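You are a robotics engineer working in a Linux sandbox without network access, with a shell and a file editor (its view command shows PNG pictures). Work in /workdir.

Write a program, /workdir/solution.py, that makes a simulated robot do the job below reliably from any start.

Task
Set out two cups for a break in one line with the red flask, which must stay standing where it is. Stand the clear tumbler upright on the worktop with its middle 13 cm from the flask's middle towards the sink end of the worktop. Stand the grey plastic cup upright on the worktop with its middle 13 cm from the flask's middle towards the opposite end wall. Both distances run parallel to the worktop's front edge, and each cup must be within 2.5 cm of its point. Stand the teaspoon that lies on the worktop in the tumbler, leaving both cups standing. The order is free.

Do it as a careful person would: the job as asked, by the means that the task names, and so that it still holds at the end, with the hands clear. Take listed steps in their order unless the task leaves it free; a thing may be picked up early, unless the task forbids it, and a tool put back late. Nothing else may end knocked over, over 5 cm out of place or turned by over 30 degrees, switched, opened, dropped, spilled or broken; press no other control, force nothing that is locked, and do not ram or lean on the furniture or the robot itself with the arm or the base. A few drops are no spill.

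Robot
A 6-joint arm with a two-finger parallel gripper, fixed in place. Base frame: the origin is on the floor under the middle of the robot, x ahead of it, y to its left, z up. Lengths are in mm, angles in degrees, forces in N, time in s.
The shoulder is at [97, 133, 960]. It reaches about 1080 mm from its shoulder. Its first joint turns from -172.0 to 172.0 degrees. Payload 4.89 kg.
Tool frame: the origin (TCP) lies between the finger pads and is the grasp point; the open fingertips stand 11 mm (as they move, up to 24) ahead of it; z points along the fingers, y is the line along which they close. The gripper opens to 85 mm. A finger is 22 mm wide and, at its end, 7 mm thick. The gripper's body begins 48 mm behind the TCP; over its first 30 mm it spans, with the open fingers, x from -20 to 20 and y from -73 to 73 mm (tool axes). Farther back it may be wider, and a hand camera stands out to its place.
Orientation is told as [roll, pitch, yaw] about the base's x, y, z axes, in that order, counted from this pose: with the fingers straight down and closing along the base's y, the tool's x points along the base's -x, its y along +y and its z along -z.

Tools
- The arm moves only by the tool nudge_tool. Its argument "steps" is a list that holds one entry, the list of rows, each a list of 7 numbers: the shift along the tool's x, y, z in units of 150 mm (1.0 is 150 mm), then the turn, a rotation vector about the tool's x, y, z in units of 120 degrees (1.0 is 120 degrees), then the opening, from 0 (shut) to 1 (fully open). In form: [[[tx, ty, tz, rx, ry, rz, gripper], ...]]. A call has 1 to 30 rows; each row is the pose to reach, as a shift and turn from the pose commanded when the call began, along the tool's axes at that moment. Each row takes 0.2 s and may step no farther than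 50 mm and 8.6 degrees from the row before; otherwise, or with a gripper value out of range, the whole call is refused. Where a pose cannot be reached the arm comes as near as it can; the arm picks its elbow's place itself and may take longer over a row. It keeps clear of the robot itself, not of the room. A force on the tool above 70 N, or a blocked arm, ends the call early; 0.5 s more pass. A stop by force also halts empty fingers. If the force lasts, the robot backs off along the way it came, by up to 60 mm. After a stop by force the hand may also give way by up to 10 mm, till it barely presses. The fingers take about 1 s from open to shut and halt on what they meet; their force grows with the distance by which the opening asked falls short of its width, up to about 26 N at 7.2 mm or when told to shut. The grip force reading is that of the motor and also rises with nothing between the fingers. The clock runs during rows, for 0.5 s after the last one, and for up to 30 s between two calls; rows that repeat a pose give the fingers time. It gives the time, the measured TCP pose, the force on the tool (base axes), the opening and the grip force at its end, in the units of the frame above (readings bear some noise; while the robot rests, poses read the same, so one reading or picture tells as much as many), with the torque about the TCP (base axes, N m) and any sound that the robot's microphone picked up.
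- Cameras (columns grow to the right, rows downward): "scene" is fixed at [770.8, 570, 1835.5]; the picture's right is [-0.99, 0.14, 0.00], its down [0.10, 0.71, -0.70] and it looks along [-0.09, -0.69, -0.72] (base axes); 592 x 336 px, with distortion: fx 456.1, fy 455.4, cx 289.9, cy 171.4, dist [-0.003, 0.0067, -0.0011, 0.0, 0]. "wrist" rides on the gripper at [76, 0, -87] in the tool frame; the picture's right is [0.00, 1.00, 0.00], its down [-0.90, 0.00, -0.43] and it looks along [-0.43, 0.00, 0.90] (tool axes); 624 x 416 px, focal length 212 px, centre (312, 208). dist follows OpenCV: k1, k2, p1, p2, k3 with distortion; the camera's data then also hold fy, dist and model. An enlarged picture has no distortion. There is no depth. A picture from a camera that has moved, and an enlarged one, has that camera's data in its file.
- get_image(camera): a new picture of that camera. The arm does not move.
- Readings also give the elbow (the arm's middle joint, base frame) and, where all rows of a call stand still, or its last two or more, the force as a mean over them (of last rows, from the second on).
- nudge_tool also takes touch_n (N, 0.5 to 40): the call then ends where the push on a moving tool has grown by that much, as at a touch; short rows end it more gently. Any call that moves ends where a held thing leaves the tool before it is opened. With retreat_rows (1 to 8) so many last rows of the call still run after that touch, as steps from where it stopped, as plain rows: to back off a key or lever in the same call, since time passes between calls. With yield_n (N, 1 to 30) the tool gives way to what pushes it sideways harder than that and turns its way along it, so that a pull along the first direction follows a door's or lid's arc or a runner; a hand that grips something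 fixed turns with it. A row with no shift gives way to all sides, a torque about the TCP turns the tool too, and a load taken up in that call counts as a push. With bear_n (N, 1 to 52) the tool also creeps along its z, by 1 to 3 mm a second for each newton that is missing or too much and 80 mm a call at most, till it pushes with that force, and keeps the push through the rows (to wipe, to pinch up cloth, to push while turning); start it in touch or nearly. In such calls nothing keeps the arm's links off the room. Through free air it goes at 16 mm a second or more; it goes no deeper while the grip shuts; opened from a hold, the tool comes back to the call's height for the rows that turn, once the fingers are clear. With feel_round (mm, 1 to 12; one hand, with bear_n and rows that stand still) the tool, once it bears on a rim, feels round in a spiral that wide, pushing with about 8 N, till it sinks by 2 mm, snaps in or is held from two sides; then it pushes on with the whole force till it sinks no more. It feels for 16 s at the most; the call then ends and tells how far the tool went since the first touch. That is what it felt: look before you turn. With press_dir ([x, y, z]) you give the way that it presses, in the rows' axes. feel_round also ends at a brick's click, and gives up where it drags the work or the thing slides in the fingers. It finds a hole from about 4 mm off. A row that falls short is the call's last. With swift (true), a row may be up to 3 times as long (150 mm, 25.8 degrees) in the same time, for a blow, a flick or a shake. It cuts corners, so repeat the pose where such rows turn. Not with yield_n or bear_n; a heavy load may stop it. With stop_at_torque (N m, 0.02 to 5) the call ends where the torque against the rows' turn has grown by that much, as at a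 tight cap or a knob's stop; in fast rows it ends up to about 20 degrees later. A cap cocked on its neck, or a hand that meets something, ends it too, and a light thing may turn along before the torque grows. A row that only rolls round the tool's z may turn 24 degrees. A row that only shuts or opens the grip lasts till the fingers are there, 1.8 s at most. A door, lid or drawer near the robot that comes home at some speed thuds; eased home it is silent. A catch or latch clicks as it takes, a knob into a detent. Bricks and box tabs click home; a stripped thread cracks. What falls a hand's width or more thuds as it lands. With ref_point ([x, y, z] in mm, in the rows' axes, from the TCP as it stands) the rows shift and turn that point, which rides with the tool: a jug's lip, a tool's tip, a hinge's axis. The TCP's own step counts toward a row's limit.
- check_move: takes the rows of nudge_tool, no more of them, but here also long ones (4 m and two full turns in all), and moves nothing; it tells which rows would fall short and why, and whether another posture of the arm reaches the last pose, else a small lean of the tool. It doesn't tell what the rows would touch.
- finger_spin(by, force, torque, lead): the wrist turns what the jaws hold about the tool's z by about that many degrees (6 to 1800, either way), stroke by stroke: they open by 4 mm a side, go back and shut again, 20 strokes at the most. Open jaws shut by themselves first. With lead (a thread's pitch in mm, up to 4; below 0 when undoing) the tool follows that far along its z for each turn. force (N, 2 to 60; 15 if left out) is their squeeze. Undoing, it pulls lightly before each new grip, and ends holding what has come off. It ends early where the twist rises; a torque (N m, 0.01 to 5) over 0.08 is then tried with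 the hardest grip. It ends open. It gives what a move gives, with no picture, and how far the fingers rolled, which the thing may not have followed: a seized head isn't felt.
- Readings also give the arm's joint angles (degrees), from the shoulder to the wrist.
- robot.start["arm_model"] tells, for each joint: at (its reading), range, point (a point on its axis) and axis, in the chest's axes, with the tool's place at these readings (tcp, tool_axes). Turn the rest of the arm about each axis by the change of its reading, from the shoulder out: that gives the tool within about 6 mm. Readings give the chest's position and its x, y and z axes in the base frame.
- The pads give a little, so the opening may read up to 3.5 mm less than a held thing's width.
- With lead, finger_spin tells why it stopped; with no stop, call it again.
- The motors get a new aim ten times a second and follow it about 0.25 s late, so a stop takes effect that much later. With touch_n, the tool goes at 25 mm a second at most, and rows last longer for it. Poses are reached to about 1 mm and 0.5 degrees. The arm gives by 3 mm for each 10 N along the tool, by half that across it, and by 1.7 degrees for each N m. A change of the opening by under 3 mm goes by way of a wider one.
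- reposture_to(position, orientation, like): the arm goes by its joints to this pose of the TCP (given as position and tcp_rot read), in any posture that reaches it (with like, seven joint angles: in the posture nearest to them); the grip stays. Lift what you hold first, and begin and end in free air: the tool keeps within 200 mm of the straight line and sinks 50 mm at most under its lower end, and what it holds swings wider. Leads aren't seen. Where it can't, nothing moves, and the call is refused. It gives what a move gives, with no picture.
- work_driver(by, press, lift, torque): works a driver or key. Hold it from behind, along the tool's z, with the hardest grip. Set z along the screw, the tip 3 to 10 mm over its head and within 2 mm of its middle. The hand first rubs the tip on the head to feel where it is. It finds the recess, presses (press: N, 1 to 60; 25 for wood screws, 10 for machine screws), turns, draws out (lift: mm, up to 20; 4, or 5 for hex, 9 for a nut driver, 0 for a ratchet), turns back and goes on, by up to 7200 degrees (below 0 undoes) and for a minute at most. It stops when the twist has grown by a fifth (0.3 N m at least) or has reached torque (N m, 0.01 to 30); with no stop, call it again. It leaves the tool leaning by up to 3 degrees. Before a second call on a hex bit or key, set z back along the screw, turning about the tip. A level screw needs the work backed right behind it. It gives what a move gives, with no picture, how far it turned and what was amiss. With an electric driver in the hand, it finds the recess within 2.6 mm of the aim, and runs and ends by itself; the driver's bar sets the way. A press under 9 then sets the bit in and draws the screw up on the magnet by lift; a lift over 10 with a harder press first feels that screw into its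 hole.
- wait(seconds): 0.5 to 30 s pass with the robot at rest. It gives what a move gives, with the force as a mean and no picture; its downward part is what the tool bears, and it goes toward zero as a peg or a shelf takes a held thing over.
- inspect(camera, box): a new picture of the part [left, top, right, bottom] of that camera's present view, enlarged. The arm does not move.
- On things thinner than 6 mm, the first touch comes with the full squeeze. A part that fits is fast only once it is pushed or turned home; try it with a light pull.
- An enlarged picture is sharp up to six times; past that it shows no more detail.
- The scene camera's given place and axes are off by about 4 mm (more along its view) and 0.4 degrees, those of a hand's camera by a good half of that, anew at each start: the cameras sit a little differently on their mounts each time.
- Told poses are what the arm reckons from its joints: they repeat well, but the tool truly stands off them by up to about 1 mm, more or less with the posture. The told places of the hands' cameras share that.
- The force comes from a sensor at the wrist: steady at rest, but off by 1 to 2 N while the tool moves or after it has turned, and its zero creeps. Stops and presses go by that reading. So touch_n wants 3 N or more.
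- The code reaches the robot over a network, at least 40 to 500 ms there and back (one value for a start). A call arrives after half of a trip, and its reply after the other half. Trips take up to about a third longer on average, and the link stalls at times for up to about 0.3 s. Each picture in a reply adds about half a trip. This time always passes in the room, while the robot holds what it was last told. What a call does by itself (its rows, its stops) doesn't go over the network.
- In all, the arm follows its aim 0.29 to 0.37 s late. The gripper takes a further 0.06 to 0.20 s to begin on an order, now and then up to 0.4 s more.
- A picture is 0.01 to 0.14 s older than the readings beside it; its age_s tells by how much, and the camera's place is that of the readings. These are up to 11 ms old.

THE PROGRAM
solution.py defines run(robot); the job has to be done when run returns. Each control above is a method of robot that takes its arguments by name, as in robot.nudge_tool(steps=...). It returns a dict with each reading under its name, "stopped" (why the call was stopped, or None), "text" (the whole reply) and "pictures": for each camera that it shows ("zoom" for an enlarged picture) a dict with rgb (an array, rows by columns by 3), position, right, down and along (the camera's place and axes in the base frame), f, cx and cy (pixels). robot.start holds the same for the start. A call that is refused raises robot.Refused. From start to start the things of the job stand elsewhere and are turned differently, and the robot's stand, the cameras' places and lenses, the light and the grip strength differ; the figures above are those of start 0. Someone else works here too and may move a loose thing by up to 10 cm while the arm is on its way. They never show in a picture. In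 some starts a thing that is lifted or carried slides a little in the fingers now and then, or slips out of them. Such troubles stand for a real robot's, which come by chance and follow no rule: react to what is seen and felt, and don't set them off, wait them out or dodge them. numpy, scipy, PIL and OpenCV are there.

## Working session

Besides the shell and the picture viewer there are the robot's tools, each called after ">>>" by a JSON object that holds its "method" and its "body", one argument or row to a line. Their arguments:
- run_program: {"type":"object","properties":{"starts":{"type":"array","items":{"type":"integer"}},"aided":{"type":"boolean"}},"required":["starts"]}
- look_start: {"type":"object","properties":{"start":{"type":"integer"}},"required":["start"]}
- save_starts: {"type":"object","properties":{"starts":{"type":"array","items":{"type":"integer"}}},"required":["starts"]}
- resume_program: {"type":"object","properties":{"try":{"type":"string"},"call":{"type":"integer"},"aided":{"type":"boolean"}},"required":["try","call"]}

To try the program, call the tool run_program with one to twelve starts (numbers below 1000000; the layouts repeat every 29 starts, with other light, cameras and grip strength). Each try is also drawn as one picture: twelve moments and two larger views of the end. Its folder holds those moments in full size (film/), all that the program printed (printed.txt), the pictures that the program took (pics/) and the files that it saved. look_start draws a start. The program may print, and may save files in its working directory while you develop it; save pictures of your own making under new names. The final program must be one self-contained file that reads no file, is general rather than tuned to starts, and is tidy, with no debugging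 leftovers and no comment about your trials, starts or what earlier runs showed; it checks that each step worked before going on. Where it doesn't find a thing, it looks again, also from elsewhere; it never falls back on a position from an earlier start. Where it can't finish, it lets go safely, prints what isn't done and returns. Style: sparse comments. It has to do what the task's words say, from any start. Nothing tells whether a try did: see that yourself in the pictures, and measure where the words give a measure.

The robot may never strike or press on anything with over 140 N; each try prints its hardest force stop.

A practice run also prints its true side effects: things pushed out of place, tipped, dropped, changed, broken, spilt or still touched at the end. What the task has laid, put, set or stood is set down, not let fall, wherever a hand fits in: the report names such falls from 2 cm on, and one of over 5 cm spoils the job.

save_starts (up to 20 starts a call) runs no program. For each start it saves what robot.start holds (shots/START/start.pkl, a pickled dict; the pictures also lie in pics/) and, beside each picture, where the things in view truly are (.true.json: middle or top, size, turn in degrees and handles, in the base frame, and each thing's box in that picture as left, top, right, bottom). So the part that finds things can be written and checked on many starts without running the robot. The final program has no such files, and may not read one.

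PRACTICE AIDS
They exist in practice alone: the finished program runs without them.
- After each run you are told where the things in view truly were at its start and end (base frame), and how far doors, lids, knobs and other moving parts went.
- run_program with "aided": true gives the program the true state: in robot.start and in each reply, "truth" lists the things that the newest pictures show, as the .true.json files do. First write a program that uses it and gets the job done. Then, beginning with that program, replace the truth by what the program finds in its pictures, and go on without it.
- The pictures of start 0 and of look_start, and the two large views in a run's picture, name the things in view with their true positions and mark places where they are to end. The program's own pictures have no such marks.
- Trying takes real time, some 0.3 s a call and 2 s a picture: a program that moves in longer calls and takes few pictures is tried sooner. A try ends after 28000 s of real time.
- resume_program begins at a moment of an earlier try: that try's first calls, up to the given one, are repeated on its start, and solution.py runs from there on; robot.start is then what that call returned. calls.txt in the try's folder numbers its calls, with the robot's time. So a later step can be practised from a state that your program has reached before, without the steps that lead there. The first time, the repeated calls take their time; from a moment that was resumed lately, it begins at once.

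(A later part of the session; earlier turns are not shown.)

```bash
cd /workdir && sed -n 1,420p solution.py
```

```text
"""Set the tumbler and the plastic cup out beside the flask and stand the teaspoon in the tumbler.

Lengths are in mm and angles in degrees. A hand pose is [x, y, z, heading, tilt, roll]:
a positive tilt swings the fingers from straight down towards the heading.
"""
from collections import namedtuple
from copy import copy
from functools import lru_cache, partial

import cv2
import numpy as np
from scipy import ndimage
from scipy.spatial.transform import Rotation

Round = namedtuple("Round", "rim height")
Hold = namedtuple("Hold", "name origin load")

TOP = 850.0
DEPTH = 650.0
RACK = np.array([420.0, 320.0, 130.0])
SHAPES = {"flask": Round(38, 265), "tumbler": Round(39.5, 92), "cup": Round(36.5, 100)}
CUPS = ("tumbler", "cup")
GOOD_MATCH = {"flask": 0.5, "tumbler": 0.58, "cup": 0.7, "spoon": 0.53}
GLASS_FLOOR = 12.0
SPACING = 130.0
TOLERANCE = 25.0
MOST_STEPS = 24
OPEN = 85.0
SPOON_GAP = 26.0
SPOON_STYLE = (-18, 0, 20, 0)
CARRY = 18.0
OVERVIEW = TOP + 330
SEARCH_SPOTS = np.array([(190, 190), (-170, 190), (440, 230), (-380, 150), (0, 420), (300, 440), (-300, 420)])
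PINCH = np.array([0, 0, 19.0])
HAND_CAMERA = np.array([76.0, 0, -87])
DOWN = np.diag([-1.0, 1.0, -1.0])


class Setback(Exception):
    """A step did not work out; the job goes on from a fresh look."""


def unit(angle):
    a = np.radians(angle)
    return np.stack([np.cos(a), np.sin(a)], -1)


def bearing(v):
    return np.degrees(np.arctan2(v[..., 1], v[..., 0]))


def wrap(angle):
    return (angle + 180) % 360 - 180


def dist(a, b):
    return np.linalg.norm(np.asarray(a)[..., :2] - np.asarray(b)[..., :2], axis=-1)


def grid(*axes):
    return np.stack(np.meshgrid(*axes, indexing="ij"), -1).reshape(-1, len(axes)).astype(float)


def outside(a, b):
    """Signed distance from a corner, given the signed distances from its two faces."""
    return np.hypot(np.maximum(a, 0), np.maximum(b, 0)) + np.minimum(np.maximum(a, b), 0)


def axes_of(pose):
    pose = np.asarray(pose, float)
    angles = pose.reshape(-1, 6)[:, [4, 5, 3]] * [-1, 1, 1]
    return (Rotation.from_euler("yxz", angles, degrees=True).as_matrix() @ DOWN).reshape(pose.shape[:-1] + (3, 3))


def shifted(pose, up=0.0, back=0.0):
    out = np.array(pose, float)
    out[..., :3] += [0, 0, up] - back * axes_of(pose)[..., 2]
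    return out


def spoon_spine(s):
    """Points of the spoon's middle line in its own frame; s runs from -70 (handle end) to 70 (tip)."""
    s = np.asarray(s, float)
    return np.stack([s, 0 * s, np.interp(s, [-70, -55, -35, 0, 15, 25, 70], [1.5, 2, 4.5, 10.5, 13, 12, 9])], -1)


SPOON_BALLS = np.c_[spoon_spine([-62, -40, -18, 5, 35, 56]), [9, 9, 9, 9, 15, 15]]


def lying(place, points):
    """Spoon-frame points in the base frame, for a spoon lying at place [x, y, direction]."""
    place = np.asarray(place, float)[..., None, :]
    xy = place[..., :2] + points[:, :1] * unit(place[..., 2]) + points[:, 1:2] * unit(place[..., 2] + 90)
    return np.concatenate([xy, 0 * xy[..., :1] + TOP + points[:, 2:]], -1)


def overturned(place, points):
    """The same for a spoon that lies face down."""
    return lying(place, Rotation.from_euler("xy", [180, 4], degrees=True).apply(points - [0, 0, 7]) + [0, 0, 8])


def standing(place, points):
    """The same for a spoon that leans in a tumbler at place."""
    return lying(place, Rotation.from_euler("y", 54, degrees=True).apply(points - [0, 0, 7]) + [-13, 0, 67])


def pinched(grip, points):
    """Spoon-frame points in the tool frame, for a grip [station, angle from the fingers, depth]."""
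    station, angle, depth = np.moveaxis(np.asarray(grip, float)[..., None, :], -1, 0)
    x, y, z = np.moveaxis(points - spoon_spine(station), -1, 0)
    cos, sin = np.moveaxis(unit(angle), -1, 0)
    return PINCH + np.stack([x * sin + z * cos, -y, x * cos - z * sin + depth], -1)


def from_tool(pose, points):
    return pose[:3] + points @ axes_of(pose).T


def climb(score, start, spans, rounds=5):
    """Maximise score by ever finer grids around start; gives the best value and where it is."""
    best, spans = np.asarray(start, float), np.asarray(spans, float)
    for count in [7] + [5] * (rounds - 1):
        trials = best + grid(*[np.linspace(-s, s, count) for s in spans])
        values = score(trials)
        best, spans = trials[values.argmax()], spans * 0.4
    return values.max(), best


def best_of(fits):
    return max(fits, key=lambda fit: fit[0], default=(0.0, None))


def ring(radius, height, count=48):
    """Points on a level circle and their tangents."""
    angle = np.arange(count) * 360 / count
    return np.c_[radius * unit(angle), 0 * angle + height], np.c_[unit(angle + 90), 0 * angle]


@lru_cache
def spoon_outline(grow=0.0):
    """Points and tangents of the spoon's outline in its own frame: 24 on the bowl, then 24 on the handle."""
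    turn = unit(np.linspace(-160, 160, 24))
    s = np.tile(np.linspace(-66, 16, 12), 2)
    half = np.maximum(np.interp(s, [-60, -35, 0, 16], [4.8, 4.4, 2.8, 2]) + grow, 0) * np.repeat([-1, 1], 12)
    points = spoon_spine(np.r_[47 + (23 + grow) * turn[:, 0], s])
    points[:, 1] = np.r_[(14 + grow) * turn[:, 1], half]
    tangents = np.r_[unit(bearing(turn[:, ::-1] * [-23, 14])), unit(np.repeat([0, 180], 12))]
    return points, np.c_[tangents, np.zeros(48)]


def outline(name):
    return spoon_outline() if name == "spoon" else ring(SHAPES[name].rim - 1.2, SHAPES[name].height - 0.5)


def edge_field(gray, blur, floor, thin=False):
    """Edge direction as a double-angle vector, of length near 1 wherever the slope is well above floor."""
    gx, gy = (ndimage.gaussian_filter(gray, blur, order=order) for order in ((0, 1), (1, 0)))
    tensor = cv2.GaussianBlur(np.dstack([gx * gx - gy * gy, 2 * gx * gy, gx * gx + gy * gy]), (0, 0), blur)
    strength = ndimage.maximum_filter(tensor[..., 2], 7 if thin else 1)
    return tensor[..., :2] / (strength[..., None] + floor ** 2)


class View:
    """One picture, and how well a thing at a given place would explain it."""

    def __init__(self, picture):
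        self.eye = np.array(picture["position"], float)
        self.axes = np.array([picture["right"], picture["down"], picture["along"]])
        self.focal = np.array([picture["f"], picture.get("fy", picture["f"])])
        self.centre = np.array([picture["cx"], picture["cy"]]) - 0.5
        rgb = np.asarray(picture["rgb"], np.float32)
        if picture.get("dist") is not None:
            matrix = np.r_[np.c_[np.diag(self.focal), self.centre], [[0, 0, 1]]]
            maps = cv2.initUndistortRectifyMap(matrix, np.array(picture["dist"], float), None, matrix,
                                               rgb.shape[1::-1], cv2.CV_32FC1)
            rgb = cv2.remap(rgb, *maps, cv2.INTER_CUBIC, borderMode=cv2.BORDER_REPLICATE).clip(0, 255)
        self.colour = np.log(rgb + 12)
        self.gray = self.colour[..., 1:].mean(2)
        redness = self.colour[..., 0] - self.colour[..., 1:].max(2)
        self.red = cv2.GaussianBlur(((redness - 0.15) / 0.3).clip(0, 1), (0, 0), 0.7)
        self.edges = edge_field(self.gray, 0.8, 0.02)
        self.clear = self.clear_worktop = np.ones(self.gray.shape, np.float32)

    def past(self, balls):
        """The clear parts of the picture that the balls do not cover."""
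        rows, cols = self.gray.shape
        pixels = grid(np.arange(1.5, rows, 4), np.arange(1.5, cols, 4))[:, ::-1]
        rays = np.c_[(pixels - self.centre) / self.focal, np.ones(len(pixels))] @ self.axes
        rays /= np.linalg.norm(rays, axis=1, keepdims=True)
        to = balls[:, :3] - self.eye
        graze = np.sum(to ** 2, 1) - balls[:, 3] ** 2
        covered = ((rays @ to.T > np.sqrt(np.abs(graze))) & (graze > 0)).any(1)
        return self.clear * cv2.resize(np.float32(~covered).reshape(-1, (cols + 2) // 4), (cols, rows))

    def project(self, points):
        """Columns and rows of base-frame points."""
        local = np.float32(self.axes @ points.reshape(-1, 3).T - (self.axes @ self.eye)[:, None])
        pixels = local[:2] / np.maximum(local[2], 1) * np.float32(self.focal)[:, None]
        return (pixels + np.float32(self.centre)[:, None]).reshape((2,) + points.shape[:-1])

    def sample(self, image, points):
        cols, rows = (p.clip(-9, 999).reshape(-1, points.shape[-2]) for p in self.project(points))
        return cv2.remap(image, cols, rows, cv2.INTER_LINEAR).reshape(points.shape[:-1] + image.shape[2:])

    def shows(self, points):
        return self.sample(self.clear, points).mean(-1)

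    def agreement(self, points, ahead, edges=None):
        """Per point, how well the picture's edge there runs towards the point ahead of it."""
        dx, dy = np.subtract(self.project(ahead), self.project(points))
        edge = self.sample(self.edges if edges is None else edges, points)
        return (edge[..., 0] * (dy * dy - dx * dx) - edge[..., 1] * 2 * dx * dy) / (dx * dx + dy * dy + 1e-9)

    def plan(self, centre, half, height, cell=2.0):
        """Edges as seen from straight above, were they all at the given height; also each cell's place."""
        steps = np.arange(-half, half + cell, cell)
        x, y = np.meshgrid(centre[0] + steps, centre[1] + steps)
        cells = np.dstack([x, y, 0 * x + TOP + height])
        seen = cv2.erode(np.float32(self.sample(self.clear, cells) > 0.99), np.ones((9, 9)))
        return edge_field(self.sample(self.gray, cells), 0.9, 0.015) * seen[..., None], cells

    def proposals(self, name, centre, half, allowed):
        """The places whose surroundings look most like the thing's outline."""
        points, tangents = outline(name)
        edges, cells = self.plan(centre, half + 50, points[:, 2].mean())
        free = allowed(cells) & (dist(cells, centre) < half)
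        if name == "spoon":
            row, col = np.indices(free.shape)
            on_handle = free & (np.linalg.norm(edges, axis=2) > 0.55) & ((row + 2 * col) % 5 == 0)
            xy, direction = cells[on_handle][:, :2], bearing(edges[on_handle]) / 2 + 90
            places = np.concatenate([np.c_[xy - station * unit(direction + turn), direction + turn]
                                     for station in (0, -40) for turn in (-6, 0, 6, 174, 180, 186)])
            batches = [places[i:i + 2000] for i in range(0, len(places), 2000)]
            scores = np.concatenate([[]] + [self.rate_spoon(lying, batch) for batch in batches])
        else:
            col, row = np.round(points[:, :2] / 2 + 22).astype(int).T
            kernel = np.zeros((45, 45, 2), np.float32)
            kernel[row, col] = unit(2 * bearing(tangents) + 180) / len(points)
            scores = sum(cv2.filter2D(edges[..., k], -1, kernel[..., k]) for k in (0, 1))[free]
            places = cells[free][:, :2]
        places, found = places[np.argsort(-scores)[:np.sum(scores > 0.2)]], []
        while len(places) and len(found) < 10:
            found.append(places[0])
            places = places[(dist(places, places[0]) > 20) | (np.abs(wrap(places[:, 2:] - places[0, 2:])) > 40).any(1)]
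        return found

    def fit_rim(self, name, near, span=8.0):
        points, tangents = outline(name)
        radius, height = SHAPES[name].rim, SHAPES[name].height

        def match(shifts):
            at = points + np.c_[shifts, np.full(len(shifts), TOP)][:, None, :3]
            return self.agreement(at, at + tangents).mean(1)

        def match_band(shifts):
            """The glass rim is a dark band, whose two edges would each satisfy match."""
            shades = [self.sample(self.gray, ring(radius + step, height - 3)[0] + shifts[:, None])
                      for step in (-3.8, -1.3, -0.3, 2.2)]
            band = np.tanh((shades[0] - shades[1]) / 0.7) + np.tanh((shades[3] - shades[2]) / 0.7)
            return band.mean(1) + 0.3 * match(shifts)

        score, place = climb(match, near[:2], [span, span])
        fine = match_band if name == "tumbler" else match
        shift = climb(lambda s: fine(s) - 0.003 * (s[:, 2] - TOP) ** 2, [*place, TOP], [3.5, 3.5, 2.5])[1]
        score = max(score, match(shift[None])[0])
        inner, outer = (self.sample(self.colour, ring(radius + step, height)[0] + shift) for step in (-10, 8))
        darker = np.median((outer - inner).mean(1))
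        tint = np.ptp(np.median(inner, 0) - np.median(self.colour[::8, ::8], (0, 1)))
        looks_right = np.interp(darker, [0.08, 0.2], [0.4, 1] if name == "cup" else [1, 0.4])
        looks_right *= np.interp(tint, [0.25, 0.45], [1, 0.4 if name == "cup" else 1])
        return score * looks_right, shift[:2]

    def lacks(self, name, place):
        """Whether a cup's rim is plainly not at a place where it would be in view."""
        return self.fit_rim(name, place)[0] < self.shows(lying([*place, 0], outline(name)[0])) - 0.72

    def match_spoon(self, put):
        """Scores for spoon poses, where put takes spoon-frame points to the base frame for each pose."""
        points, tangents = spoon_outline()
        agreed = self.agreement(put(points), put(points + tangents))
        bowl = agreed[:, :24].reshape(-1, 4, 6).mean(2)
        shape = np.sqrt((bowl.mean(1) / 2 + bowl.min(1) / 2).clip(0.01) * agreed[:, 24:].mean(1).clip(0.01))
        inner, outer = (self.sample(self.gray, put(spoon_outline(grow)[0])) for grow in (-2.5, 3.5))
        contrast = np.tanh(np.abs(outer - inner) / 0.3)
        stands_out = np.sqrt(contrast[:, :24].mean(1) * contrast[:, 24:].reshape(-1, 2, 12).min(1).mean(1))
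        return shape * (0.4 + 0.6 * stands_out)

    def stands_alone(self, put):
        """How far the spoon's area, and nothing around it, differs from the background; the bowl is mostly darker."""
        def shade(points, bare):
            return bare - self.sample(self.gray, put(points))

        def differs(shades, least=0.1):
            return np.interp(np.abs(shades), [least, least + 0.2], [0, 1])

        around = np.r_[spoon_outline(10)[0], spoon_spine([-80, -86, -92])]
        shown = self.sample(self.clear_worktop, put(around))
        by_bowl, by_handle = np.median(self.sample(self.gray, put(around[:48])).reshape(-1, 2, 24), 2).T[..., None]
        bowl = shade(np.concatenate([spoon_outline(grow)[0][:24] for grow in (-3, -7)]), by_bowl)
        handle = [shade(spoon_spine(np.arange(-66, 10, 4)) + [0, y, 0], by_handle) for y in (-1, 1)]
        clutter = shown * differs(shade(around, np.repeat(np.c_[by_bowl, by_handle], [24, 27], 1)), 0.13)
        body = np.minimum(differs(bowl).mean(1) * np.sqrt(shown[:, :24].mean(1)), differs(handle).max(0).mean(1))
        darker = np.interp(np.percentile(bowl, 75, 1), [0.1, 0.35], [0.35, 1])
        on_light = np.interp(np.percentile(self.gray[::8, ::8], 75) - by_handle[:, 0], [0.35, 0.6], [1, 0.75])
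        return (body - clutter[:, :48].mean(1)).clip(0) * (1 - 0.6 * clutter[:, 48:].mean(1)) * darker * on_light

    def rate_spoon(self, rest, places, edge_weight=0.4):
        put = partial(rest, places)
        from_above = np.interp(dist(places, self.eye) / (self.eye[2] - TOP), [1.2, 1.8], [1, 0.7])
        return self.match_spoon(put) ** edge_weight * self.stands_alone(put) ** 0.8 * from_above

    def fit_spoon(self, near):
        fits = []
        for rest in (lying, overturned):
            place = climb(partial(self.rate_spoon, rest, edge_weight=2), near, [8, 8, 7], 4)[1]
            fits.append((self.rate_spoon(rest, place[None])[0], place))
        return best_of(fits)

    def fit_standing_spoon(self, tumbler):
        """A straight handle that leans on the rim, and a dark bowl on the tumbler's floor."""
        bare = np.median(self.sample(self.gray, ring(60, TOP)[0] + [*tumbler, 0]))

        def match(places):
            handle = standing(places, spoon_spine(np.arange(-66, 15, 6)))
            stem, ray = handle[:, 0] - handle[:, -1], handle[:, 7] - self.eye
            end_on = np.abs(np.sum(stem * ray, 1)) / np.linalg.norm(stem, axis=1) / np.linalg.norm(ray, axis=1)
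            straight = np.median(self.agreement(handle[:, 1:], handle[:, :-1]), 1)
            bowl = self.sample(self.gray, standing(places, np.r_[spoon_outline(-4)[0][:24], spoon_outline(-9)[0][:24]]))
            marked = np.interp(np.abs(bowl - bare), [0.1, 0.3], [0, 1]).mean(1)
            return np.sqrt(marked) * straight * np.interp(end_on, [0.6, 0.9], [1, 0]) * self.shows(handle)

        places = [*tumbler, 0] + grid([-6, 0, 6], [-6, 0, 6], np.arange(0, 360, 4))
        return climb(match, places[match(places).argmax()], [4, 4, 4], 3)

    def fit_held_spoon(self, pose, expected):
        """The spoon may slide or sit askew; its angle hardly shows from here, so that stays near the expected."""
        def put(changes, points):
            held = pinched(expected + changes[:, :3], points)
            held[..., 1] += held[..., 0] * np.radians(changes[:, 3:])
            return from_tool(pose, held)

        def match(changes):
            return self.match_spoon(partial(put, changes)) - np.abs(changes) @ [0.001, 0.02, 0.005, 0.005]

        changes = grid(np.arange(-40, 31, 2), [0], [-3, 0, 3], np.arange(-9, 9.1, 1.5))
        score, change = climb(match, changes[match(changes).argmax()], [2, 3, 2, 1], 2)
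        return score, expected + change[:3]

    def match_flask(self, places, margin):
        """Red just inside the outline of the flask's band, and none just outside it."""
        radius, low, high = SHAPES["flask"].rim, TOP + 11, TOP + 198
        facing = bearing(self.eye[:2] - places)[:, None]
        limb = np.degrees(np.arccos(np.minimum(radius / dist(places, self.eye), 1)))[:, None]
        around = np.r_[np.repeat([-1, 1], 10), np.tile(np.linspace(-0.7, 0.7, 10), 2)]
        heights = np.r_[np.tile(np.linspace(low + 15, high - 15, 10), 2), np.repeat([low, high], 10)]
        red = []
        for step in (-margin, margin):
            xy = places[:, None] + (radius + np.repeat([step, 0], 20))[:, None] * unit(facing + limb * around)
            z = heights + np.repeat([0, 0, -step, step], 10) * 1.5
            red.append(self.sample(self.red, np.dstack([xy, 0 * facing + z])))
        return (red[0] * (1 - red[1])).mean(1)

    def fit_flask(self, near):
        place = climb(lambda p: self.match_flask(p, 6) + self.match_flask(p, 2), near, [16, 16])[1]
        return self.match_flask(place[None], 6)[0], place

    def find_flask(self, centre, half):
        steps = np.arange(-half, half, 12)
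        places = centre[:2] + grid(steps, steps)
        scores = np.concatenate([self.match_flask(part, 12) for part in np.array_split(places, 8)])
        return self.fit_flask(places[scores.argmax()])

    def fit(self, name, near):
        if name == "flask":
            return self.fit_flask(near)
        return self.fit_spoon(near) if name == "spoon" else self.fit_rim(name, near)

    def search(self, name, centre, half, allowed):
        """Scores and places of whatever might be the thing."""
        if name == "flask":
            return [self.find_flask(centre, half)]
        return [self.fit(name, place) for place in self.proposals(name, centre, half, allowed)]

    def match_front(self, lines, origin):
        """Step from dark to light across lines [inward bearing, distance before origin] on the worktop."""
        inward, along = unit(lines[:, :1]), unit(lines[:, :1] + 90)
        xy = origin - lines[:, 1:, None] * inward + np.linspace(-650, 650, 40)[:, None] * along
        outer, inner = (np.dstack([xy + step * inward, 0 * xy[..., 0] + TOP]) for step in (-7, 7))
        step = np.tanh((self.sample(self.colour, inner) - self.sample(self.colour, outer))[..., 2] / 0.2)
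        return (step * (self.sample(self.clear, inner) * self.sample(self.clear, outer) > 0.99)).mean(1)

    def match_rack(self, corners, frame):
        """Wires within the area of a rack with this near front corner, and bare worktop before and beside it."""
        offsets = grid(np.arange(-186, 80, 12), np.arange(-54, RACK[1] - 40, 12))
        within = (offsets[:, 0] < 0) & (offsets[:, 1] > 0)
        points = np.c_[corners, np.full(len(corners), TOP + 10)][:, None] + np.c_[offsets @ frame, 0 * within]
        busy = cv2.blur(np.linalg.norm(edge_field(self.gray, 0.8, 0.035), axis=2), (3, 3))
        return 6 * (self.sample((np.minimum(busy, 0.32) - 0.16) * self.clear, points) * np.where(within, 1, -1)).mean(1)

    def mount_error(self, pose, edges):
        """How far the hand camera sits off its told place (tool axes), from where the open pads' edges show."""
        corners = np.array([(11, 49.5, -24), (11, 49.5, 7.8), (11, 42.7, 7.8), (-11, 42.9, 10), (-11, 42.9, -20)])
        sides = [np.linspace(a, b, 12)[2:-2] * [1, s, 1] for s in (-1, 1) for a, b in zip(corners, corners[1:])]
        points, ahead = (np.concatenate([side[part] for side in sides]) for part in (slice(-1), slice(1, None)))

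        def match(errors):
            return self.agreement(*[from_tool(pose, p - errors[:, None]) for p in (points, ahead)], edges).mean(1)

        errors = grid(*[np.arange(-7, 7.1)] * 3)
        return climb(match, errors[match(errors).argmax()], [1, 1, 1], 4)


class Arm:
    """Moves the hand, and knows where the links would be at any hand pose."""

    def __init__(self, robot):
        self.robot = robot
        model = robot.start["arm_model"]
        point, axis = np.array(model["point"]), np.array(model["axis"])
        self.base = point[0] + robot.start["chest position"]
```

>>> {"method": "run_program", "body": {
  "starts": [147,148,149,150,151,152,153,154,155,156,157,158]
}}

```text
start 147: the program ran to its end; ended at 192 s after 84 calls; force stops 0; side effects: none; picture: runs/034_start147/film.png
truly, at the start (base frame, mm): tumbler middle [996.0, -129.0, 896.0], turned -14.0 degrees; right worktop top [508.0, -748.0, 850.0], turned -135.0 degrees; plastic cup middle [594.0, -537.0, 900.0], turned -130.0 degrees; teaspoon middle [717.0, -269.0, 857.0], turned -150.0 degrees; glass top [996.0, -129.0, 862.0], turned -14.0 degrees; vacuum flask middle [803.0, -637.0, 976.0], turned -135.0 degrees
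truly, at the end (base frame, mm): tumbler middle [896.0, -546.0, 896.0], turned -71.0 degrees; right worktop top [508.0, -748.0, 850.0], turned -135.0 degrees; plastic cup middle [717.0, -735.0, 900.0], turned -101.0 degrees; teaspoon middle [905.0, -556.0, 917.0], turned 142.0 degrees; vacuum flask middle [803.0, -637.0, 976.0], turned -135.0 degrees; flask cup middle [803.0, -637.0, 1082.0], turned -135.0 degrees
Setback: the fingers did not close on the spoon's handle
Both cups are set out, with the teaspoon in the tumbler.

start 148: the program ran to its end; ended at 128 s after 54 calls; force stops 0; side effects: none; picture: runs/034_start148/film.png
truly, at the start (base frame, mm): tumbler middle [729.0, -230.0, 896.0], turned 66.0 degrees; right worktop top [402.0, -783.0, 850.0], turned -135.0 degrees; plastic cup middle [215.0, -520.0, 900.0], turned -122.0 degrees; teaspoon middle [613.0, -153.0, 857.0], turned 82.0 degrees; glass top [729.0, -230.0, 862.0], turned 66.0 degrees; vacuum flask middle [535.0, -430.0, 976.0], turned -135.0 degrees; flask cup middle [535.0, -430.0, 1082.0], turned -135.0 degrees
truly, at the end (base frame, mm): tumbler middle [628.0, -341.0, 896.0], turned 14.0 degrees; right worktop top [402.0, -783.0, 850.0], turned -135.0 degrees; plastic cup middle [444.0, -523.0, 900.0], turned -120.0 degrees; teaspoon middle [637.0, -350.0, 918.0], turned 136.0 degrees; vacuum flask middle [535.0, -430.0, 976.0], turned -135.0 degrees; flask cup middle [535.0, -430.0, 1082.0], turned -135.0 degrees
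Both cups are set out, with the teaspoon in the tumbler.

start 149: the program ran to its end; ended at 154 s after 63 calls; force stops 0; side effects: none; picture: runs/034_start149/film.png
truly, at the start (base frame, mm): tumbler middle [747.0, -240.0, 896.0], turned 105.0 degrees; right worktop top [437.0, -748.0, 850.0], turned -135.0 degrees; plastic cup middle [488.0, -540.0, 900.0], turned 149.0 degrees; teaspoon middle [591.0, -191.0, 857.0], turned -142.0 degrees; glass top [747.0, -240.0, 862.0], turned 105.0 degrees; vacuum flask middle [845.0, -360.0, 976.0], turned -135.0 degrees
truly, at the end (base frame, mm): tumbler middle [941.0, -272.0, 896.0], turned 61.0 degrees; right worktop top [437.0, -748.0, 850.0], turned -135.0 degrees; plastic cup middle [754.0, -453.0, 900.0], turned -150.0 degrees; teaspoon middle [950.0, -281.0, 917.0], turned 134.0 degrees; vacuum flask middle [845.0, -360.0, 976.0], turned -135.0 degrees; flask cup middle [845.0, -360.0, 1082.0], turned -135.0 degrees
Both cups are set out, with the teaspoon in the tumbler.

start 150: the program ran to its end; ended at 155 s after 63 calls; force stops 0; side effects: none; picture: runs/034_start150/film.png
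truly, at the start (base frame, mm): tumbler middle [827.0, 57.0, 896.0], turned 85.0 degrees; plastic cup middle [557.0, -594.0, 900.0], turned -10.0 degrees; teaspoon middle [554.0, -266.0, 857.0], turned 12.0 degrees; glass top [827.0, 57.0, 862.0], turned 85.0 degrees; vacuum flask middle [859.0, -634.0, 976.0], turned -135.0 degrees
truly, at the end (base frame, mm): tumbler middle [953.0, -544.0, 896.0], turned 32.0 degrees; right worktop top [472.0, -713.0, 850.0], turned -135.0 degrees; plastic cup middle [771.0, -726.0, 900.0], turned 37.0 degrees; teaspoon middle [963.0, -553.0, 917.0], turned 136.0 degrees; vacuum flask middle [859.0, -634.0, 976.0], turned -135.0 degrees; flask cup middle [859.0, -634.0, 1082.0], turned -135.0 degrees
Both cups are set out, with the teaspoon in the tumbler.

start 151: the program ran to its end; ended at 197 s after 82 calls; force stops 0; side effects: none; picture: runs/034_start151/film.png
truly, at the start (base frame, mm): tumbler middle [677.0, 5.0, 896.0], turned -77.0 degrees; right worktop top [366.0, -536.0, 850.0], turned -135.0 degrees; plastic cup middle [561.0, -227.0, 900.0], turned 160.0 degrees; teaspoon middle [491.0, -81.0, 857.0], turned -91.0 degrees; glass top [677.0, 5.0, 862.0], turned -77.0 degrees; vacuum flask middle [750.0, -384.0, 976.0], turned -135.0 degrees
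truly, at the end (base frame, mm): tumbler middle [840.0, -282.0, 896.0], turned -146.0 degrees; right worktop top [366.0, -536.0, 850.0], turned -135.0 degrees; plastic cup middle [662.0, -478.0, 900.0], turned -160.0 degrees; teaspoon middle [851.0, -289.0, 918.0], turned 148.0 degrees; vacuum flask middle [750.0, -384.0, 976.0], turned -135.0 degrees; flask cup middle [750.0, -384.0, 1082.0], turned -135.0 degrees
Setback: the held thing slipped out of the fingers
Both cups are set out, with the teaspoon in the tumbler.

start 152: the program ran to its end; ended at 144 s after 56 calls; force stops 0; side effects: none; picture: runs/034_start152/film.png
truly, at the start (base frame, mm): tumbler middle [757.0, -127.0, 896.0], turned 127.0 degrees; right worktop top [402.0, -783.0, 850.0], turned -135.0 degrees; plastic cup middle [530.0, -230.0, 900.0], turned 120.0 degrees; teaspoon middle [647.0, -286.0, 857.0], turned 175.0 degrees; vacuum flask middle [828.0, -303.0, 976.0], turned -135.0 degrees
truly, at the end (base frame, mm): tumbler middle [922.0, -215.0, 896.0], turned 85.0 degrees; right worktop top [402.0, -783.0, 850.0], turned -135.0 degrees; plastic cup middle [736.0, -397.0, 900.0], turned 160.0 degrees; teaspoon middle [927.0, -227.0, 917.0], turned 116.0 degrees; glass top [922.0, -215.0, 862.0], turned 85.0 degrees; vacuum flask middle [828.0, -303.0, 976.0], turned -135.0 degrees; flask cup middle [828.0, -303.0, 1082.0], turned -135.0 degrees
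Both cups are set out, with the teaspoon in the tumbler.

start 153: the program ran to its end; ended at 127 s after 57 calls; force stops 0; side effects: none; picture: runs/034_start153/film.png
truly, at the start (base frame, mm): tumbler middle [876.0, -264.0, 896.0], turned -76.0 degrees; plastic cup middle [388.0, -490.0, 900.0], turned -55.0 degrees; teaspoon middle [601.0, -269.0, 857.0], turned 86.0 degrees; glass top [876.0, -264.0, 862.0], turned -76.0 degrees; vacuum flask middle [559.0, -546.0, 976.0], turned -135.0 degrees; flask cup middle [559.0, -546.0, 1082.0], turned -135.0 degrees
truly, at the end (base frame, mm): tumbler middle [655.0, -456.0, 896.0], turned -128.0 degrees; right worktop top [437.0, -748.0, 850.0], turned -135.0 degrees; plastic cup middle [470.0, -640.0, 900.0], turned 27.0 degrees; teaspoon middle [662.0, -467.0, 917.0], turned 127.0 degrees; vacuum flask middle [559.0, -546.0, 976.0], turned -135.0 degrees; flask cup middle [559.0, -546.0, 1082.0], turned -135.0 degrees
Both cups are set out, with the teaspoon in the tumbler.

start 154: the program ran to its end; ended at 158 s after 67 calls; force stops 0; side effects: none; picture: runs/034_start154/film.png
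truly, at the start (base frame, mm): tumbler middle [903.0, -34.0, 896.0], turned -35.0 degrees; right worktop top [472.0, -713.0, 850.0], turned -135.0 degrees; plastic cup middle [612.0, -364.0, 900.0], turned 25.0 degrees; teaspoon middle [685.0, -74.0, 857.0], turned -38.0 degrees; glass top [903.0, -34.0, 862.0], turned -35.0 degrees; vacuum flask middle [761.0, -331.0, 976.0], turned -135.0 degrees; flask cup middle [761.0, -331.0, 1082.0], turned -135.0 degrees
truly, at the end (base frame, mm): tumbler middle [856.0, -244.0, 896.0], turned -89.0 degrees; right worktop top [472.0, -713.0, 850.0], turned -135.0 degrees; plastic cup middle [671.0, -423.0, 900.0], turned -15.0 degrees; teaspoon middle [866.0, -252.0, 917.0], turned 142.0 degrees; vacuum flask middle [761.0, -331.0, 976.0], turned -135.0 degrees; flask cup middle [761.0, -331.0, 1082.0], turned -135.0 degrees
Both cups are set out, with the teaspoon in the tumbler.

start 155: the program ran to its end; ended at 139 s after 59 calls; force stops 0; side effects: none; picture: runs/034_start155/film.png
truly, at the start (base frame, mm): tumbler middle [721.0, -140.0, 896.0], turned -8.0 degrees; right worktop top [437.0, -748.0, 850.0], turned -135.0 degrees; plastic cup middle [443.0, -474.0, 900.0], turned -31.0 degrees; teaspoon middle [561.0, -399.0, 857.0], turned 15.0 degrees; vacuum flask middle [794.0, -456.0, 976.0], turned -135.0 degrees; dish rack middle [241.0, -805.0, 913.0], turned -135.0 degrees
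truly, at the end (base frame, mm): tumbler middle [891.0, -369.0, 896.0], turned -58.0 degrees; right worktop top [437.0, -748.0, 850.0], turned -135.0 degrees; plastic cup middle [706.0, -552.0, 900.0], turned 32.0 degrees; teaspoon middle [903.0, -376.0, 917.0], turned 141.0 degrees; glass top [891.0, -369.0, 862.0], turned -58.0 degrees; vacuum flask middle [794.0, -456.0, 976.0], turned -135.0 degrees; flask cup middle [794.0, -456.0, 1082.0], turned -135.0 degrees
Both cups are set out, with the teaspoon in the tumbler.

start 156: the program ran to its end; ended at 145 s after 60 calls; force stops 0; side effects: none; picture: runs/034_start156/film.png
truly, at the start (base frame, mm): tumbler middle [884.0, -177.0, 896.0], turned 12.0 degrees; right worktop top [437.0, -748.0, 850.0], turned -135.0 degrees; plastic cup middle [519.0, -393.0, 900.0], turned -145.0 degrees; teaspoon middle [602.0, -216.0, 857.0], turned -148.0 degrees; glass top [884.0, -177.0, 862.0], turned 12.0 degrees; vacuum flask middle [670.0, -461.0, 976.0], turned -135.0 degrees; flask cup middle [670.0, -461.0, 1082.0], turned -135.0 degrees
truly, at the end (base frame, mm): tumbler middle [765.0, -375.0, 896.0], turned -45.0 degrees; right worktop top [437.0, -748.0, 850.0], turned -135.0 degrees; plastic cup middle [581.0, -556.0, 900.0], turned -89.0 degrees; teaspoon middle [774.0, -384.0, 917.0], turned 137.0 degrees; vacuum flask middle [670.0, -461.0, 976.0], turned -135.0 degrees; flask cup middle [670.0, -461.0, 1082.0], turned -135.0 degrees
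Both cups are set out, with the teaspoon in the tumbler.

start 157: the program ran to its end; ended at 226 s after 88 calls; force stops 0; side effects: none; picture: runs/034_start157/film.png
truly, at the start (base frame, mm): tumbler middle [673.0, -224.0, 896.0], turned -158.0 degrees; plastic cup middle [466.0, -398.0, 900.0], turned -54.0 degrees; teaspoon middle [588.0, -416.0, 857.0], turned -130.0 degrees; glass top [673.0, -224.0, 862.0], turned -158.0 degrees; vacuum flask middle [668.0, -440.0, 976.0], turned -135.0 degrees
truly, at the end (base frame, mm): tumbler middle [763.0, -350.0, 896.0], turned 157.0 degrees; right worktop top [402.0, -783.0, 850.0], turned -135.0 degrees; plastic cup middle [577.0, -533.0, 900.0], turned -84.0 degrees; teaspoon middle [772.0, -359.0, 917.0], turned 133.0 degrees; vacuum flask middle [668.0, -440.0, 976.0], turned -135.0 degrees; flask cup middle [668.0, -440.0, 1082.0], turned -135.0 degrees
Setback: the spoon is not where it was seen
Both cups are set out, with the teaspoon in the tumbler.

start 158: the program ran to its end; ended at 146 s after 56 calls; force stops 0; side effects: none; picture: runs/034_start158/film.png
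truly, at the start (base frame, mm): tumbler middle [845.0, -71.0, 896.0], turned 94.0 degrees; right worktop top [472.0, -713.0, 850.0], turned -135.0 degrees; plastic cup middle [545.0, -236.0, 900.0], turned 11.0 degrees; teaspoon middle [699.0, -76.0, 857.0], turned -48.0 degrees; glass top [845.0, -71.0, 862.0], turned 94.0 degrees; vacuum flask middle [696.0, -328.0, 976.0], turned -135.0 degrees; dish rack middle [306.0, -740.0, 913.0], turned -135.0 degrees; flask cup middle [696.0, -328.0, 1082.0], turned -135.0 degrees
truly, at the end (base frame, mm): tumbler middle [789.0, -237.0, 896.0], turned 34.0 degrees; right worktop top [472.0, -713.0, 850.0], turned -135.0 degrees; plastic cup middle [606.0, -419.0, 900.0], turned 53.0 degrees; teaspoon middle [798.0, -245.0, 917.0], turned 141.0 degrees; glass top [789.0, -237.0, 862.0], turned 34.0 degrees; vacuum flask middle [696.0, -328.0, 976.0], turned -135.0 degrees; flask cup middle [696.0, -328.0, 1082.0], turned -135.0 degrees
Both cups are set out, with the teaspoon in the tumbler.
```

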